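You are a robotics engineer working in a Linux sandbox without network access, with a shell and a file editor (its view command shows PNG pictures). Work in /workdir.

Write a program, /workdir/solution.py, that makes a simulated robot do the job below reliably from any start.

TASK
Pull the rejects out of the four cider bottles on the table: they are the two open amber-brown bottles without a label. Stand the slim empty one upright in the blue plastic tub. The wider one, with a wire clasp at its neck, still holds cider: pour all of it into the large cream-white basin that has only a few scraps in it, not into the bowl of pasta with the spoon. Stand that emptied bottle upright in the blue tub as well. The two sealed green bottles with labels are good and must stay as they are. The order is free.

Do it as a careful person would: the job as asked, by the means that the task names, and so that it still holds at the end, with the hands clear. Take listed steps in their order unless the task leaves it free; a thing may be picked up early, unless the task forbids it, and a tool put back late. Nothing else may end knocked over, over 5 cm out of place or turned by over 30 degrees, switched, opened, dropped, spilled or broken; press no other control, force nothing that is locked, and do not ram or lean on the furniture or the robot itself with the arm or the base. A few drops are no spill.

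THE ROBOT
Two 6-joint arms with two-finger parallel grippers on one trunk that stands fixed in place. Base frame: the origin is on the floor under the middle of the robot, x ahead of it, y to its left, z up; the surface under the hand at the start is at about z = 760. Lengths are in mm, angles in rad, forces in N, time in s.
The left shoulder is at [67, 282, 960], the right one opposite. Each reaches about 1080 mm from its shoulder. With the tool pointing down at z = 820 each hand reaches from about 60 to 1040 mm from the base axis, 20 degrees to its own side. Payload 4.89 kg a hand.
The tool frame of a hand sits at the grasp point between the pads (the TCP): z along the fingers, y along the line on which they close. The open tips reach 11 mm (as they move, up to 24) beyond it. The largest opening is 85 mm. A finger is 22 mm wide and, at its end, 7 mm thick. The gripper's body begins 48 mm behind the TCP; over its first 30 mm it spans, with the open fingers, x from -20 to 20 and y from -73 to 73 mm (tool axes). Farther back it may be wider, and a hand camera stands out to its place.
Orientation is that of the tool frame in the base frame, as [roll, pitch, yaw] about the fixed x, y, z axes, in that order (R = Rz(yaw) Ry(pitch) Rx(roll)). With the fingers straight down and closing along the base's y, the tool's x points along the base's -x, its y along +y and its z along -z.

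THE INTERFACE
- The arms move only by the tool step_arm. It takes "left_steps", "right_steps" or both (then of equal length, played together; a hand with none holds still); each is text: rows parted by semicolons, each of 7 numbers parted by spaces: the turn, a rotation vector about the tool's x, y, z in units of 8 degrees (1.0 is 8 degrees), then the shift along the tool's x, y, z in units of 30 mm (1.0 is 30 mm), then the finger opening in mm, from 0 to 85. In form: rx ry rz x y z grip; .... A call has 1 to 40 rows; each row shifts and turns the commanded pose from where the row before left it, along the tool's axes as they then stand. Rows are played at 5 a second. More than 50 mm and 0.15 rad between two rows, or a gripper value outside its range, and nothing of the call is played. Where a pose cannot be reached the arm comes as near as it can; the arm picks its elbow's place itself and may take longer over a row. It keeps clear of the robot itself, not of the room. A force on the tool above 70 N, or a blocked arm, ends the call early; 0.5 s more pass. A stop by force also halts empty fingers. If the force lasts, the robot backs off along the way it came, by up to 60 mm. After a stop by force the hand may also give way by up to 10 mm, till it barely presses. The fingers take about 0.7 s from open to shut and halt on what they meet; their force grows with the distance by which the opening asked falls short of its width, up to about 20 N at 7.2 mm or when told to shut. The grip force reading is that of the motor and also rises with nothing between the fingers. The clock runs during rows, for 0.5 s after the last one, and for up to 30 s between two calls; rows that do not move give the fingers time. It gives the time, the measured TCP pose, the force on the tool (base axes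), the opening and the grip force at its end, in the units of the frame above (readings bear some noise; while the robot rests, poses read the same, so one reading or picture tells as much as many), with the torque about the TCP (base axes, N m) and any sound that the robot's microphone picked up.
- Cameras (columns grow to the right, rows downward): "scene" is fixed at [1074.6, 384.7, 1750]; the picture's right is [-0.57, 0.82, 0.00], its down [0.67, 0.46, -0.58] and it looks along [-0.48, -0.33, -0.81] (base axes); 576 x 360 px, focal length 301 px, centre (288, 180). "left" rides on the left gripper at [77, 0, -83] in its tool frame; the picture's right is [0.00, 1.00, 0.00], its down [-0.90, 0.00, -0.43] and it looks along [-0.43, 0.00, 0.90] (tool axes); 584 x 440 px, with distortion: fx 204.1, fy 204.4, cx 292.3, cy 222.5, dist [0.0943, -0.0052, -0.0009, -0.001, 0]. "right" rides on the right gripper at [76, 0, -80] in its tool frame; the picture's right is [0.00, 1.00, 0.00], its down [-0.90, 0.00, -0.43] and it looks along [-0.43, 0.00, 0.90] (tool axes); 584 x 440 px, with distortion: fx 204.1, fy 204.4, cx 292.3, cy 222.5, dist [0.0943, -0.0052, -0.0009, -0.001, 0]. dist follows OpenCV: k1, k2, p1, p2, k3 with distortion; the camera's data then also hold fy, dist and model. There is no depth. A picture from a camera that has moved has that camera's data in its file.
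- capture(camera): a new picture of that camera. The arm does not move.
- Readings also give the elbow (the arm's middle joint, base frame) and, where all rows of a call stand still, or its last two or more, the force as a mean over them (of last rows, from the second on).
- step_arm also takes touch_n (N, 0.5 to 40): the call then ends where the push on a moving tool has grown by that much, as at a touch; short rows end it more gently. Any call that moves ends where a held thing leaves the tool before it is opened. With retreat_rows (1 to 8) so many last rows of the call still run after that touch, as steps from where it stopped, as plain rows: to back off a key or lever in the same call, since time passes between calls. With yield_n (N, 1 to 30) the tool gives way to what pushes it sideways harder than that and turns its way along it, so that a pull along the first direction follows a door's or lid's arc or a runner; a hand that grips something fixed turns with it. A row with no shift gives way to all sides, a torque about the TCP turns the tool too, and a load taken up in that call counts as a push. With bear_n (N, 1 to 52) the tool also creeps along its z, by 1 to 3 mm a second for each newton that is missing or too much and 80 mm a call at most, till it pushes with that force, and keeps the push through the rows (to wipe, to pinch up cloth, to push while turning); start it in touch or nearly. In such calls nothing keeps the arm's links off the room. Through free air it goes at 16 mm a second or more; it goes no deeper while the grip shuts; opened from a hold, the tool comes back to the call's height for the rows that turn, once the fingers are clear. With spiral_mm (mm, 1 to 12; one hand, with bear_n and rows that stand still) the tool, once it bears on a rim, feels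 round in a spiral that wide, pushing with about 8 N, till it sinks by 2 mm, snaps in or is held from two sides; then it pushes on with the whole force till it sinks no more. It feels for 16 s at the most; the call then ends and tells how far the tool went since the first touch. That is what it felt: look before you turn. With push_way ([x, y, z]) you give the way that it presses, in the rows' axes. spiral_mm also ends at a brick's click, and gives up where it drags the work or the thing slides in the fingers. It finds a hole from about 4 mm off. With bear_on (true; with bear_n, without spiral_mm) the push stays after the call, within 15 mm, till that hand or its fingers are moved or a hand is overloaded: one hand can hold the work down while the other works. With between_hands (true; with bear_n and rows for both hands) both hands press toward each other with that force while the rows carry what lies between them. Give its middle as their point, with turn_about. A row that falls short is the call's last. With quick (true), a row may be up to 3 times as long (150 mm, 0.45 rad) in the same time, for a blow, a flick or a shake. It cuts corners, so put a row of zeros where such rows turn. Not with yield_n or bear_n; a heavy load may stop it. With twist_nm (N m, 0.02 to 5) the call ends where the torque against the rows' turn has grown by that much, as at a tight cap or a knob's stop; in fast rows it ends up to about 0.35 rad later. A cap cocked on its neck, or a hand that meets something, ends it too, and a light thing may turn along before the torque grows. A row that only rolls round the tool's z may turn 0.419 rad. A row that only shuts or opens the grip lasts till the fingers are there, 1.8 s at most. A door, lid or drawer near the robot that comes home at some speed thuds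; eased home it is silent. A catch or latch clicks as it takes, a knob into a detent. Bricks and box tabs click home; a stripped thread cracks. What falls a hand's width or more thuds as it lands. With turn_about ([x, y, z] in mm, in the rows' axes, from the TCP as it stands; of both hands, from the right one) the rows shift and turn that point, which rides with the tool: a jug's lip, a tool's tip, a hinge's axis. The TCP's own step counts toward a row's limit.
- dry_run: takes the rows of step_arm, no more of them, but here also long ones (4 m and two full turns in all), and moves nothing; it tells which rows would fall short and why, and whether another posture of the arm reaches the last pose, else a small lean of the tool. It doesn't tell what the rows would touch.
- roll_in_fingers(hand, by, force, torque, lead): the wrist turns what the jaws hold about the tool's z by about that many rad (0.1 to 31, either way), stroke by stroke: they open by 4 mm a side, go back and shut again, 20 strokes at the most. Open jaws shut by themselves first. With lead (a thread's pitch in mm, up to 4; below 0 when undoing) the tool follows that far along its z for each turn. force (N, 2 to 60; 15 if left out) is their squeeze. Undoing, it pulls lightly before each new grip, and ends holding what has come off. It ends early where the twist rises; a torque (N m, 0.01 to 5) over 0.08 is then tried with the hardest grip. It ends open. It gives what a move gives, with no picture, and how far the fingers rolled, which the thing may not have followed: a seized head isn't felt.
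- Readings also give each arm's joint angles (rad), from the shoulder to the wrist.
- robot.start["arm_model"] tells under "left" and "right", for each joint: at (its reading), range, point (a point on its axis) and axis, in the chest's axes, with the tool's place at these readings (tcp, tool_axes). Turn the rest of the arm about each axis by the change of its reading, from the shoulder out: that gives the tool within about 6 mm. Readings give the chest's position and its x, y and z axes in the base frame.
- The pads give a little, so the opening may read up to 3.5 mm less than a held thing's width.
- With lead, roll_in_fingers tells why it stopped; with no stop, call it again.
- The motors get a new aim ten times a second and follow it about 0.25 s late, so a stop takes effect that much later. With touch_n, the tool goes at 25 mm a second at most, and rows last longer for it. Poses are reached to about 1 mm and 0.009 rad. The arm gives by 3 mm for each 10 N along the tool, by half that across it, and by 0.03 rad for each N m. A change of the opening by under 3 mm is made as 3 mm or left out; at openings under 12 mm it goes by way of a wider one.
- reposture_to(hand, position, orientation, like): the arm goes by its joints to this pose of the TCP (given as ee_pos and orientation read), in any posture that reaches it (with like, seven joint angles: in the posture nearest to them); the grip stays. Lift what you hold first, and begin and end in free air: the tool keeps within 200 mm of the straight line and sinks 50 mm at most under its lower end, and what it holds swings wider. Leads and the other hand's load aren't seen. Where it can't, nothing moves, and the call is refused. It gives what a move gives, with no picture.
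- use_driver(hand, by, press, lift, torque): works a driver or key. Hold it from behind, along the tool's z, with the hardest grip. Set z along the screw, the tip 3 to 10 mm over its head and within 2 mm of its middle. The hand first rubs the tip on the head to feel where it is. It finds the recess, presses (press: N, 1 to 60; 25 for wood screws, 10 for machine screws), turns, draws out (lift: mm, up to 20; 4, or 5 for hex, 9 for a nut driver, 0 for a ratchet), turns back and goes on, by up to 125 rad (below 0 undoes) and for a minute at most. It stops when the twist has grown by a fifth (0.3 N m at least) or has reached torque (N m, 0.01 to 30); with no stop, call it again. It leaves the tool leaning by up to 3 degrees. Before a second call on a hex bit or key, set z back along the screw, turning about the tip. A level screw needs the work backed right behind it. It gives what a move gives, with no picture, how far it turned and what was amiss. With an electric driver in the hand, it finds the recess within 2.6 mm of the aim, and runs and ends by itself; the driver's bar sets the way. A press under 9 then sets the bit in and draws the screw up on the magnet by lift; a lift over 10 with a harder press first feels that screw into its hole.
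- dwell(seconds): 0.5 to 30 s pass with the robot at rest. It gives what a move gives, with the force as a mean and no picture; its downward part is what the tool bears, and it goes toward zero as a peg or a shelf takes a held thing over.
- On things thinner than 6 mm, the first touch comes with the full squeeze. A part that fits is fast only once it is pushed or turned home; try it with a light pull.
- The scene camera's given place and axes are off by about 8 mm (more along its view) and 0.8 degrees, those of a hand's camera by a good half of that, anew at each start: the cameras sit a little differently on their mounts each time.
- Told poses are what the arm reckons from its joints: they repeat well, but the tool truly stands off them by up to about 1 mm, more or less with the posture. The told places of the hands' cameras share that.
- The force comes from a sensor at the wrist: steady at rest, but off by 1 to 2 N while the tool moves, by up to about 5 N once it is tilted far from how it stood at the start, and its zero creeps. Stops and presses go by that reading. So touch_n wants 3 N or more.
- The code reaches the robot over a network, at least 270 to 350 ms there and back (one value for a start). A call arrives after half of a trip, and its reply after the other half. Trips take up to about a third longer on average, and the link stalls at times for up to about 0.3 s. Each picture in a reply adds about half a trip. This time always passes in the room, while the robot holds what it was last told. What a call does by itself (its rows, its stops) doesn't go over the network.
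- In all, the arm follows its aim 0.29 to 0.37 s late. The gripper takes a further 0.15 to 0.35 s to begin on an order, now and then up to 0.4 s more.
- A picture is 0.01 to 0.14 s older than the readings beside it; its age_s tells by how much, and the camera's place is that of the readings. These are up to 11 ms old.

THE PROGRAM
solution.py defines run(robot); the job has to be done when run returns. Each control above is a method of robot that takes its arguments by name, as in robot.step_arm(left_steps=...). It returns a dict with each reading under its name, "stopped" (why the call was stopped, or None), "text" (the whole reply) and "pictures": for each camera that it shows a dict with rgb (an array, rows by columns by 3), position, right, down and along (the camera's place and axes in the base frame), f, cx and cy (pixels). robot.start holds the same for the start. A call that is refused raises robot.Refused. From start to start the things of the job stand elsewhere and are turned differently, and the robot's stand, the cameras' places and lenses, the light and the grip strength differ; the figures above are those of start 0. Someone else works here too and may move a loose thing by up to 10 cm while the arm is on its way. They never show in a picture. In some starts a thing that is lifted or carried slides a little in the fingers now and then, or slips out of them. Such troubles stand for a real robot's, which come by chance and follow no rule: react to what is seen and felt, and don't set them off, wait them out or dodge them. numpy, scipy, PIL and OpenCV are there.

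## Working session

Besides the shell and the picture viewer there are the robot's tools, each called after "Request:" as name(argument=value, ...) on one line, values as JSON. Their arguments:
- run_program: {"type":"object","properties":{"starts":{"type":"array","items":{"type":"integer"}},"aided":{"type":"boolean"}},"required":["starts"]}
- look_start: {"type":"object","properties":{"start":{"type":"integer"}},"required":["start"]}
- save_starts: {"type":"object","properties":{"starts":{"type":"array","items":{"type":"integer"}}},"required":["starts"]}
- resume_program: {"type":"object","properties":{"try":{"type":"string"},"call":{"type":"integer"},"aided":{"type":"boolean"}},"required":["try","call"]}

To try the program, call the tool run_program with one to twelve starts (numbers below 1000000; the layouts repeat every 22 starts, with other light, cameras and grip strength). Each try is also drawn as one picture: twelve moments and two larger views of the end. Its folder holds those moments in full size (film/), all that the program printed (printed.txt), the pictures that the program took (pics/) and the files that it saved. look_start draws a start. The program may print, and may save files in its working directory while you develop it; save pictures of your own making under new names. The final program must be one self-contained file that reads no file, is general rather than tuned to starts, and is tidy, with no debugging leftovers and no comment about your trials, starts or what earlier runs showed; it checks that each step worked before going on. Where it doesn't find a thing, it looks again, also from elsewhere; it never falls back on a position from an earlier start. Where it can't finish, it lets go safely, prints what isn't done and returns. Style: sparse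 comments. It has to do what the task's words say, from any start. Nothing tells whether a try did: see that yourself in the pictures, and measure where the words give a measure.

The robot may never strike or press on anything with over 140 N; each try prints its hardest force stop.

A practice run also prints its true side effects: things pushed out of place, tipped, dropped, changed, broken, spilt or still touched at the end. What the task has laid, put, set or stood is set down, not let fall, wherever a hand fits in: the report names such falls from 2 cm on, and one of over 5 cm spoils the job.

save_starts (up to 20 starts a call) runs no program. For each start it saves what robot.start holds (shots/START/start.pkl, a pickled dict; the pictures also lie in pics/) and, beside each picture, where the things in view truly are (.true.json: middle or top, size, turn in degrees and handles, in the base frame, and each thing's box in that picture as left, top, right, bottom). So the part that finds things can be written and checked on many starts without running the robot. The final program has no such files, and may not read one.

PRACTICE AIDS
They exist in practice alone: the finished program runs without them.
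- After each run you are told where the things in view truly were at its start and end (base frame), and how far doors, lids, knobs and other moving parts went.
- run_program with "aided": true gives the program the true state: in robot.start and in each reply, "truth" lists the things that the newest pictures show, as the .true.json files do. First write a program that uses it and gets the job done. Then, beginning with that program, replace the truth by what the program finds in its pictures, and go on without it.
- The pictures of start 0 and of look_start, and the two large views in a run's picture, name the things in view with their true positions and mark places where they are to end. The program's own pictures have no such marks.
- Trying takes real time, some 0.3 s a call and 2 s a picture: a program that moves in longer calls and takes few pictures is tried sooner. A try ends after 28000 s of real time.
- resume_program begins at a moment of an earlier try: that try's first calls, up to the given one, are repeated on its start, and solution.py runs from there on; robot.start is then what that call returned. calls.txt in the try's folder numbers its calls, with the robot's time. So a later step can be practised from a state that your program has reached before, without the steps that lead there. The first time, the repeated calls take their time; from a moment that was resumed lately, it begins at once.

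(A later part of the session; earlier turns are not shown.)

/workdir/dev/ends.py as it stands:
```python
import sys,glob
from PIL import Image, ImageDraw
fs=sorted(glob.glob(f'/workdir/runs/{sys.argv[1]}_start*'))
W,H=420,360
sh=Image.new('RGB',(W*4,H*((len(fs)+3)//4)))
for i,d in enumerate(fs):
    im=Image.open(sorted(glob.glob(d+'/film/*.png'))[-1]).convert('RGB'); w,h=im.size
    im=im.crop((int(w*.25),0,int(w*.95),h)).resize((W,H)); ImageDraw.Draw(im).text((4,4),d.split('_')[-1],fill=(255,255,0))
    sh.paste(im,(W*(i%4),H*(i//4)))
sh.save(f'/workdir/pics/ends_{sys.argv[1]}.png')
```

View /workdir/pics/ends_047.png

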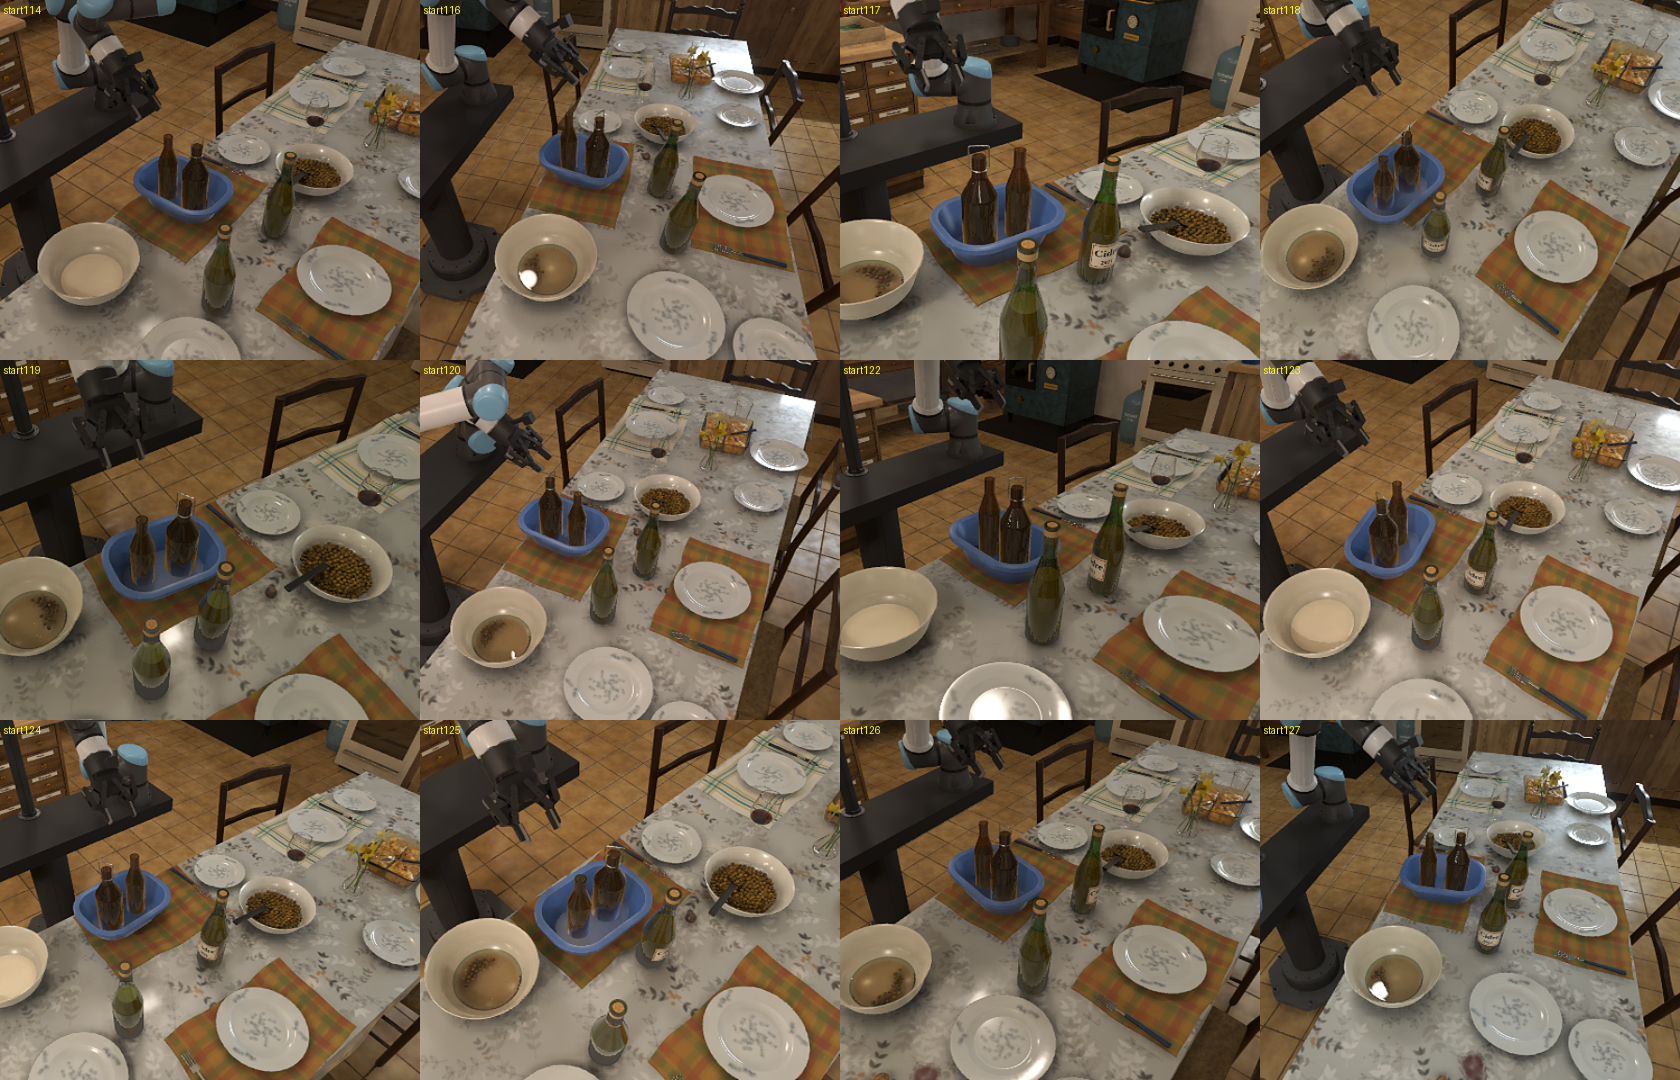

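Request:
run_program(starts=[128,129,130,131,132,133,134,135,137,143,154,146])

```text
start 128: the program ran to its end; ended at 271 s after 118 calls; force stops 0; side effects: none; picture: runs/048_start128/film.png
truly, at the start (base frame, mm): empty bottle middle [892.0, -14.0, 879.0], turned 42.0 degrees; washing up bowl middle [648.0, 52.0, 807.0], turned -80.0 degrees; table cider bottle middle [944.0, 238.0, 885.0], turned -90.0 degrees; pomace basin middle [658.0, -280.0, 811.0], turned -2.0 degrees; cider bottle middle [871.0, 109.0, 908.0], turned -137.0 degrees; cider bottle middle [870.0, -163.0, 908.0], turned -11.0 degrees; table fork middle [591.0, 288.0, 768.0], turned -85.0 degrees; table cider bottle wire bail middle [944.0, 238.0, 1013.0], turned to 0.0 degrees (shut 0.0, open 105.0); side plate middle [614.0, 408.0, 770.0], turned 123.0 degrees; check place mat middle [636.0, 84.0, 762.0], its own corners [[489.0, 312.0, 762.0], [493.0, -130.0, 762.0], [779.0, -135.0, 763.0], [775.0, 302.0, 762.0]], 100% lying open
truly, at the end (base frame, mm): empty bottle middle [654.0, 2.0, 885.0], turned 59.0 degrees; washing up bowl middle [648.0, 54.0, 807.0], turned -80.0 degrees; table cider bottle middle [638.0, 105.0, 891.0], turned -111.0 degrees; pomace basin middle [658.0, -280.0, 811.0], turned -2.0 degrees; cider bottle middle [871.0, 109.0, 908.0], turned -137.0 degrees; cider bottle middle [870.0, -163.0, 908.0], turned -11.0 degrees; table cider bottle wire bail middle [638.0, 105.0, 1019.0], turned to 0.0 degrees (shut 0.0, open 105.0); check place mat middle [636.0, 84.0, 762.0], its own corners [[489.0, 312.0, 762.0], [493.0, -130.0, 762.0], [779.0, -135.0, 763.0], [775.0, 302.0, 762.0]], 100% lying open
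truly, parts that move: table cider bottle wire bail turns from 0 (shut) to 105 (open) degrees: 0 at the start, 0 to 0 on the way, 0 at the end
Trying again: the slim bottle slid in the fingers
Done.

start 129: the program ran to its end; ended at 229 s after 85 calls; force stops 0; side effects: none; picture: runs/048_start129/film.png
truly, at the start (base frame, mm): empty bottle middle [929.0, -47.0, 879.0], turned 140.0 degrees; washing up bowl middle [746.0, 43.0, 808.0], turned 91.0 degrees; table cider bottle middle [994.0, 288.0, 885.0], turned -90.0 degrees; pomace basin middle [647.0, -413.0, 811.0], turned 150.0 degrees; cider bottle middle [952.0, 147.0, 908.0], turned -165.0 degrees; cider bottle middle [970.0, -150.0, 908.0], turned -90.0 degrees; table fork middle [643.0, 337.0, 768.0], turned -85.0 degrees; check place mat middle [691.0, 132.0, 762.0], its own corners [[543.0, 359.0, 762.0], [550.0, -83.0, 762.0], [836.0, -83.0, 763.0], [829.0, 349.0, 762.0]], 100% lying open
truly, at the end (base frame, mm): empty bottle middle [743.0, 94.0, 885.0], turned 169.0 degrees; washing up bowl middle [746.0, 39.0, 807.0], turned 91.0 degrees; table cider bottle middle [753.0, -14.0, 891.0], turned -140.0 degrees; pomace basin middle [647.0, -413.0, 811.0], turned 150.0 degrees; cider bottle middle [952.0, 147.0, 908.0], turned -165.0 degrees; cider bottle middle [970.0, -150.0, 908.0], turned -90.0 degrees; table cider bottle wire bail middle [753.0, -14.0, 1019.0], turned to 0.0 degrees (shut 0.0, open 105.0)
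truly, parts that move: table cider bottle wire bail turns from 0 (shut) to 105 (open) degrees: 0 at the start, 0 to 0 on the way, 0 at the end
Done.

start 130: the program ran to its end; ended at 264 s after 111 calls; force stops 0; side effects: none; picture: runs/048_start130/film.png
truly, at the start (base frame, mm): empty bottle middle [951.0, 26.0, 879.0], turned -69.0 degrees; washing up bowl middle [647.0, 132.0, 807.0], turned 84.0 degrees; table cider bottle middle [994.0, 288.0, 885.0], turned -90.0 degrees; pomace basin middle [650.0, -238.0, 811.0], turned 93.0 degrees; cider bottle middle [923.0, 172.0, 908.0], turned 180.0 degrees; cider bottle middle [920.0, -111.0, 908.0], turned -170.0 degrees; table fork middle [641.0, 338.0, 768.0], turned -85.0 degrees; side plate middle [664.0, 458.0, 770.0], turned 123.0 degrees
truly, at the end (base frame, mm): empty bottle middle [652.0, 180.0, 885.0], turned -60.0 degrees; washing up bowl middle [647.0, 130.0, 807.0], turned 84.0 degrees; table cider bottle middle [647.0, 79.0, 891.0], turned -106.0 degrees; pomace basin middle [650.0, -238.0, 811.0], turned 93.0 degrees; cider bottle middle [923.0, 172.0, 908.0], turned 180.0 degrees; cider bottle middle [920.0, -111.0, 908.0], turned -170.0 degrees; table cider bottle wire bail middle [647.0, 79.0, 1019.0], turned to 0.0 degrees (shut 0.0, open 105.0)
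truly, parts that move: table cider bottle wire bail turns from 0 (shut) to 105 (open) degrees: 0 at the start, 0 to 0 on the way, 0 at the end
Trying again: the wide bottle is not in the fingers
Done.

start 131: the program ran to its end; ended at 236 s after 85 calls; force stops 0; side effects: none; picture: runs/048_start131/film.png
truly, at the start (base frame, mm): empty bottle middle [950.0, 14.0, 879.0], turned -103.0 degrees; washing up bowl middle [679.0, 57.0, 807.0], turned 7.0 degrees; table cider bottle middle [994.0, 338.0, 885.0], turned -90.0 degrees; pomace basin middle [662.0, -248.0, 811.0], turned 89.0 degrees; cider bottle middle [912.0, 186.0, 908.0], turned 116.0 degrees; cider bottle middle [970.0, -100.0, 908.0], turned -90.0 degrees; table fork middle [641.0, 387.0, 768.0], turned -85.0 degrees
truly, at the end (base frame, mm): empty bottle middle [629.0, 56.0, 885.0], turned -100.0 degrees; washing up bowl middle [683.0, 58.0, 807.0], turned 7.0 degrees; table cider bottle middle [734.0, 63.0, 891.0], turned -112.0 degrees; pomace basin middle [662.0, -248.0, 811.0], turned 89.0 degrees; cider bottle middle [912.0, 186.0, 908.0], turned 116.0 degrees; cider bottle middle [970.0, -100.0, 908.0], turned -90.0 degrees; table cider bottle wire bail middle [734.0, 64.0, 1019.0], turned to 0.0 degrees (shut 0.0, open 105.0)
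truly, parts that move: table cider bottle wire bail turns from 0 (shut) to 105 (open) degrees: 0 at the start, 0 to 0 on the way, 0 at the end
Done.

start 132: the program ran to its end; ended at 220 s after 85 calls; force stops 0; side effects: none; picture: runs/048_start132/film.png
truly, at the start (base frame, mm): empty bottle middle [913.0, 71.0, 879.0], turned 111.0 degrees; washing up bowl middle [619.0, 110.0, 807.0], turned 61.0 degrees; table cider bottle middle [944.0, 338.0, 885.0], turned -90.0 degrees; pomace basin middle [588.0, -270.0, 811.0], turned 177.0 degrees; cider bottle middle [847.0, 201.0, 908.0], turned 77.0 degrees; cider bottle middle [846.0, -48.0, 908.0], turned 114.0 degrees
truly, at the end (base frame, mm): empty bottle middle [640.0, 153.0, 885.0], turned 94.0 degrees; washing up bowl middle [616.0, 105.0, 807.0], turned 61.0 degrees; table cider bottle middle [592.0, 61.0, 891.0], turned -125.0 degrees; pomace basin middle [588.0, -270.0, 811.0], turned 177.0 degrees; cider bottle middle [847.0, 201.0, 908.0], turned 77.0 degrees; cider bottle middle [846.0, -48.0, 908.0], turned 114.0 degrees; table cider bottle wire bail middle [593.0, 62.0, 1019.0], turned to 0.0 degrees (shut 0.0, open 105.0)
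truly, parts that move: table cider bottle wire bail turns from 0 (shut) to 105 (open) degrees: 0 at the start, 0 to 0 on the way, 0 at the end
Done.

start 133: the program ran to its end; ended at 225 s after 85 calls; force stops 0; side effects: none; picture: runs/048_start133/film.png
truly, at the start (base frame, mm): empty bottle middle [896.0, -8.0, 879.0], turned 114.0 degrees; washing up bowl middle [609.0, 49.0, 808.0], turned -16.0 degrees; table cider bottle middle [944.0, 288.0, 885.0], turned -90.0 degrees; pomace basin middle [614.0, -297.0, 811.0], turned 0.0 degrees; cider bottle middle [857.0, 144.0, 908.0], turned 74.0 degrees; cider bottle middle [923.0, -115.0, 908.0], turned -85.0 degrees; table fork middle [591.0, 338.0, 768.0], turned -85.0 degrees
truly, at the end (base frame, mm): empty bottle middle [564.0, 65.0, 885.0], turned 114.0 degrees; washing up bowl middle [614.0, 48.0, 807.0], turned -16.0 degrees; table cider bottle middle [662.0, 32.0, 891.0], turned -126.0 degrees; pomace basin middle [614.0, -297.0, 811.0], turned 0.0 degrees; cider bottle middle [857.0, 144.0, 908.0], turned 74.0 degrees; cider bottle middle [923.0, -115.0, 908.0], turned -85.0 degrees; table cider bottle wire bail middle [663.0, 33.0, 1019.0], turned to 0.0 degrees (shut 0.0, open 105.0)
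truly, parts that move: table cider bottle wire bail turns from 0 (shut) to 105 (open) degrees: 0 at the start, 0 to 0 on the way, 0 at the end
Done.

start 134: the program ran to its end; ended at 234 s after 87 calls; force stops 0; side effects: none; picture: runs/048_start134/film.png
truly, at the start (base frame, mm): empty bottle middle [901.0, -7.0, 879.0], turned -18.0 degrees; washing up bowl middle [709.0, 103.0, 807.0], turned 79.0 degrees; table cider bottle middle [994.0, 338.0, 885.0], turned -90.0 degrees; pomace basin middle [631.0, -304.0, 811.0], turned 8.0 degrees; cider bottle middle [919.0, 164.0, 908.0], turned -35.0 degrees; cider bottle middle [970.0, -100.0, 908.0], turned -90.0 degrees; check place mat middle [686.0, 184.0, 762.0], its own corners [[539.0, 412.0, 762.0], [544.0, -30.0, 762.0], [829.0, -35.0, 763.0], [825.0, 402.0, 762.0]], 100% lying open; table fork middle [641.0, 388.0, 768.0], turned -85.0 degrees
truly, at the end (base frame, mm): empty bottle middle [720.0, 150.0, 885.0], turned 3.0 degrees; washing up bowl middle [709.0, 97.0, 807.0], turned 79.0 degrees; table cider bottle middle [700.0, 48.0, 891.0], turned -121.0 degrees; pomace basin middle [631.0, -304.0, 811.0], turned 8.0 degrees; cider bottle middle [919.0, 164.0, 908.0], turned -35.0 degrees; cider bottle middle [970.0, -100.0, 908.0], turned -90.0 degrees; table cider bottle wire bail middle [700.0, 49.0, 1019.0], turned to 0.0 degrees (shut 0.0, open 105.0)
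truly, parts that move: table cider bottle wire bail turns from 0 (shut) to 105 (open) degrees: 0 at the start, 0 to 0 on the way, 0 at the end
Done.

start 135: the program ran to its end; ended at 219 s after 84 calls; force stops 0; side effects: none; picture: runs/048_start135/film.png
truly, at the start (base frame, mm): empty bottle middle [866.0, -36.0, 879.0], turned -171.0 degrees; washing up bowl middle [594.0, 58.0, 807.0], turned 83.0 degrees; table cider bottle middle [944.0, 288.0, 885.0], turned -90.0 degrees; pomace basin middle [603.0, -283.0, 811.0], turned 171.0 degrees; cider bottle middle [884.0, 141.0, 908.0], turned 59.0 degrees; cider bottle middle [920.0, -150.0, 908.0], turned -90.0 degrees
truly, at the end (base frame, mm): empty bottle middle [599.0, 109.0, 885.0], turned -172.0 degrees; washing up bowl middle [594.0, 53.0, 807.0], turned 83.0 degrees; table cider bottle middle [588.0, 6.0, 891.0], turned -124.0 degrees; pomace basin middle [603.0, -283.0, 811.0], turned 171.0 degrees; cider bottle middle [884.0, 141.0, 908.0], turned 59.0 degrees; cider bottle middle [920.0, -150.0, 908.0], turned -90.0 degrees; table cider bottle wire bail middle [588.0, 7.0, 1019.0], turned to 0.0 degrees (shut 0.0, open 105.0)
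truly, parts that move: table cider bottle wire bail turns from 0 (shut) to 105 (open) degrees: 0 at the start, 0 to 0 on the way, 0 at the end
Done.

start 137: the program ran to its end; ended at 224 s after 84 calls; force stops 0; side effects: none; picture: runs/048_start137/film.png
truly, at the start (base frame, mm): empty bottle middle [875.0, -48.0, 879.0], turned 99.0 degrees; washing up bowl middle [588.0, 92.0, 807.0], turned 66.0 degrees; table cider bottle middle [944.0, 288.0, 885.0], turned -90.0 degrees; pomace basin middle [624.0, -353.0, 811.0], turned 179.0 degrees; cider bottle middle [851.0, 174.0, 908.0], turned -107.0 degrees; cider bottle middle [920.0, -150.0, 908.0], turned -90.0 degrees
truly, at the end (base frame, mm): empty bottle middle [606.0, 137.0, 885.0], turned 99.0 degrees; washing up bowl middle [588.0, 88.0, 807.0], turned 66.0 degrees; table cider bottle middle [567.0, 43.0, 891.0], turned -123.0 degrees; pomace basin middle [624.0, -353.0, 811.0], turned 179.0 degrees; cider bottle middle [851.0, 174.0, 908.0], turned -107.0 degrees; cider bottle middle [920.0, -150.0, 908.0], turned -90.0 degrees; table cider bottle wire bail middle [568.0, 43.0, 1019.0], turned to 0.0 degrees (shut 0.0, open 105.0)
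truly, parts that move: table cider bottle wire bail turns from 0 (shut) to 105 (open) degrees: 0 at the start, 0 to 0 on the way, 0 at the end
Done.

start 143: the program ran to its end; ended at 247 s after 88 calls; force stops 0; side effects: none; picture: runs/048_start143/film.png
truly, at the start (base frame, mm): empty bottle middle [966.0, 32.0, 879.0], turned -174.0 degrees; washing up bowl middle [645.0, 161.0, 808.0], turned -8.0 degrees; table cider bottle middle [994.0, 288.0, 885.0], turned -90.0 degrees; pomace basin middle [679.0, -288.0, 811.0], turned 99.0 degrees; cider bottle middle [948.0, 144.0, 908.0], turned -23.0 degrees; cider bottle middle [979.0, -108.0, 908.0], turned 25.0 degrees
truly, at the end (base frame, mm): empty bottle middle [595.0, 166.0, 886.0], turned -155.0 degrees; washing up bowl middle [651.0, 161.0, 807.0], turned -7.0 degrees; table cider bottle middle [695.0, 156.0, 891.0], turned -103.0 degrees; pomace basin middle [679.0, -288.0, 811.0], turned 99.0 degrees; cider bottle middle [948.0, 144.0, 908.0], turned -23.0 degrees; cider bottle middle [979.0, -108.0, 908.0], turned 25.0 degrees; table cider bottle wire bail middle [696.0, 156.0, 1019.0], turned to 0.0 degrees (shut 0.0, open 105.0)
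truly, parts that move: table cider bottle wire bail turns from 0 (shut) to 105 (open) degrees: 0 at the start, 0 to 0 on the way, 0 at the end
Done.

start 154: the program ran to its end; ended at 228 s after 84 calls; force stops 0; side effects: none; picture: runs/048_start154/film.png
truly, at the start (base frame, mm): empty bottle middle [913.0, 71.0, 879.0], turned 111.0 degrees; washing up bowl middle [619.0, 110.0, 807.0], turned 61.0 degrees; table cider bottle middle [944.0, 338.0, 885.0], turned -90.0 degrees; pomace basin middle [588.0, -270.0, 811.0], turned 177.0 degrees; cider bottle middle [847.0, 201.0, 908.0], turned 77.0 degrees; cider bottle middle [846.0, -48.0, 908.0], turned 114.0 degrees; table fork middle [591.0, 388.0, 768.0], turned -85.0 degrees
truly, at the end (base frame, mm): empty bottle middle [640.0, 156.0, 885.0], turned 86.0 degrees; washing up bowl middle [616.0, 106.0, 807.0], turned 61.0 degrees; table cider bottle middle [593.0, 65.0, 891.0], turned -124.0 degrees; pomace basin middle [588.0, -270.0, 811.0], turned 177.0 degrees; cider bottle middle [847.0, 201.0, 908.0], turned 77.0 degrees; cider bottle middle [846.0, -48.0, 908.0], turned 114.0 degrees; table cider bottle wire bail middle [593.0, 65.0, 1019.0], turned to 0.0 degrees (shut 0.0, open 105.0)
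truly, parts that move: table cider bottle wire bail turns from 0 (shut) to 105 (open) degrees: 0 at the start, 0 to 0 on the way, 0 at the end
Done.

start 146: the program ran to its end; ended at 231 s after 86 calls; force stops 0; side effects: none; picture: runs/048_start146/film.png
truly, at the start (base frame, mm): empty bottle middle [890.0, -59.0, 879.0], turned 142.0 degrees; washing up bowl middle [590.0, 9.0, 807.0], turned 95.0 degrees; table cider bottle middle [1055.0, 408.0, 885.0], turned 74.0 degrees; pomace basin middle [599.0, -398.0, 811.0], turned -31.0 degrees; cider bottle middle [880.0, 119.0, 908.0], turned 11.0 degrees; cider bottle middle [920.0, -200.0, 908.0], turned -90.0 degrees; table fork middle [591.0, 288.0, 768.0], turned -85.0 degrees
truly, at the end (base frame, mm): empty bottle middle [586.0, 58.0, 885.0], turned 132.0 degrees; washing up bowl middle [591.0, 3.0, 807.0], turned 95.0 degrees; table cider bottle middle [598.0, -45.0, 891.0], turned 32.0 degrees; pomace basin middle [599.0, -398.0, 811.0], turned -31.0 degrees; cider bottle middle [880.0, 119.0, 908.0], turned 11.0 degrees; cider bottle middle [920.0, -200.0, 908.0], turned -90.0 degrees; table cider bottle wire bail middle [598.0, -45.0, 1019.0], turned to 0.0 degrees (shut 0.0, open 105.0); check place mat middle [636.0, 83.0, 761.0], its own corners [[489.0, 313.0, 762.0], [491.0, -129.0, 762.0], [777.0, -140.0, 763.0], [775.0, 302.0, 762.0]], 100% lying open
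truly, parts that move: table cider bottle wire bail turns from 0 (shut) to 105 (open) degrees: 0 at the start, 0 to 0 on the way, 0 at the end
Done.
```

```bash
cd /workdir; python dev/ends.py 048; cmp solution.py dev/final_046.py && echo same; for p in 1 2 3; do cp dev/p$p.py dev/p${p}_046.py; done; sed -n 18,40p runs/048_start130/calls.txt; grep -nE "open\(|pickle|import os|truth|start [0-9]" solution.py; grep -n "#" solution.py | cut -c1-150; awk 'length>120' solution.py | wc -l
```

```text
same
18 45.6 s step_arm
19 45.9 s capture
20 46.4 s capture
21 46.9 s capture
22 48.3 s step_arm
23 53.5 s step_arm
24 55.8 s step_arm
25 59.1 s step_arm
26 61.0 s step_arm
27 65.0 s step_arm
28 65.4 s capture
29 65.9 s capture
30 66.4 s capture
31 71.3 s step_arm
32 71.6 s capture
33 72.2 s capture
34 72.7 s capture
35 76.3 s step_arm
36 76.7 s capture
37 85.1 s step_arm
38 85.5 s capture
39 86.0 s capture
40 86.5 s capture
41:# Outlines of the round things as (height, radius), and the spoon's handle as (height, distance from its bowl's axis).
50:# What a held bottle shows the hand's camera: the bright collar of the clasp, or the dark rim of the mouth.
71:# ---------------------------------------------------------------- geometry
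119:# ---------------------------------------------------------------- cameras
252:# ---------------------------------------------------------------- finding things
266:        # The dark ring of the mouth tells the distance best.
405:    # The slim outline fits only the slim bottle well, while the wide one covers both.
425:# ---------------------------------------------------------------- the arms and the room around them
578:# ---------------------------------------------------------------- planning the handling
709:# ---------------------------------------------------------------- the job
737:    # ---- moving
819:    # ---- looking
940:    # ---- handling
977:            # Once the fingers are past the bottle's shoulder, it is the palm that has met it.
1007:        # The sensor's creep can hide the loss of weight; a second draining then makes sure.
1038:            # A touch well above the floor counts only if it is felt there again.
1050:    # ---- the whole of it
1074:            # A basin beyond this arm's reach is left to the other one, which takes the bottle from the tub.
1102:                # A bottle that hung askew stands off its spot, and the next one has to keep clear of it.
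0
```

View /workdir/pics/ends_048.png

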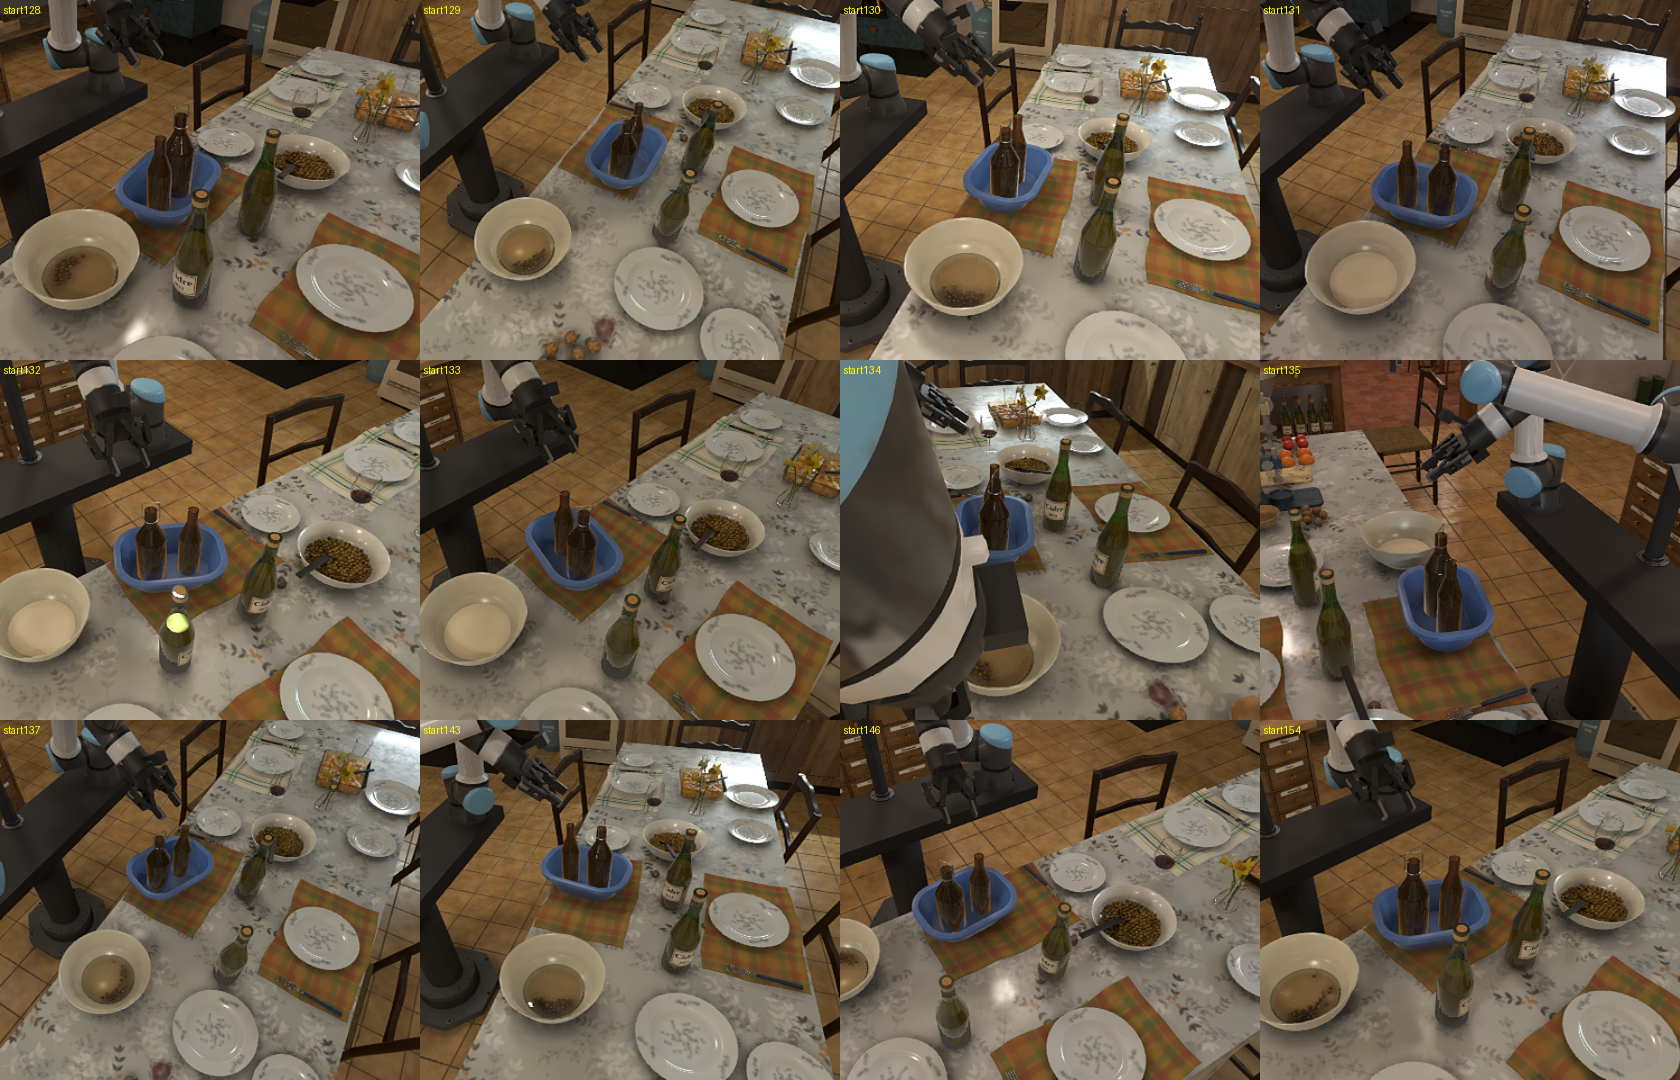

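View /workdir/runs/048_start130/film.png

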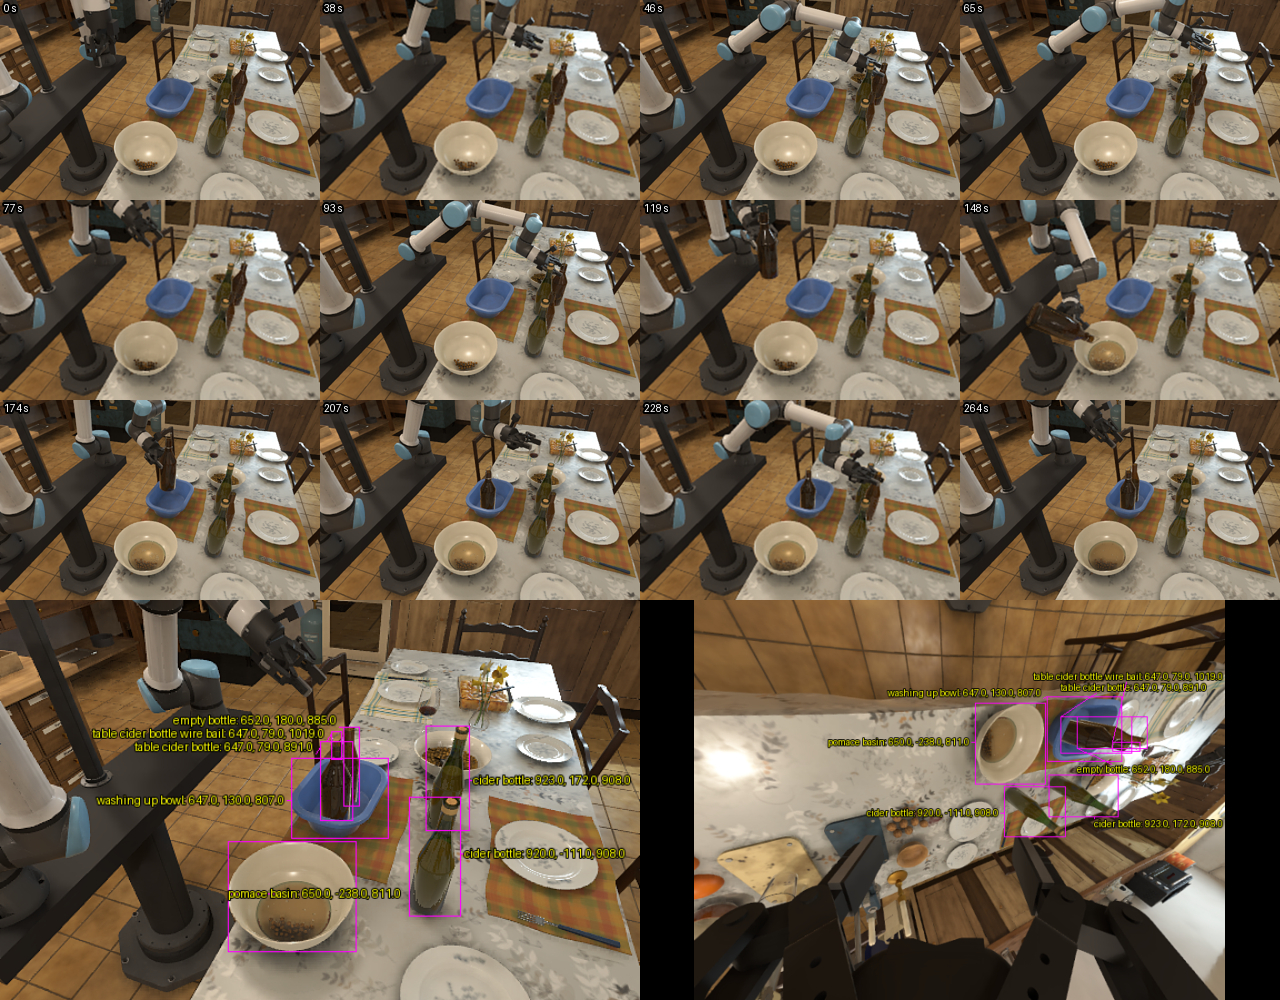

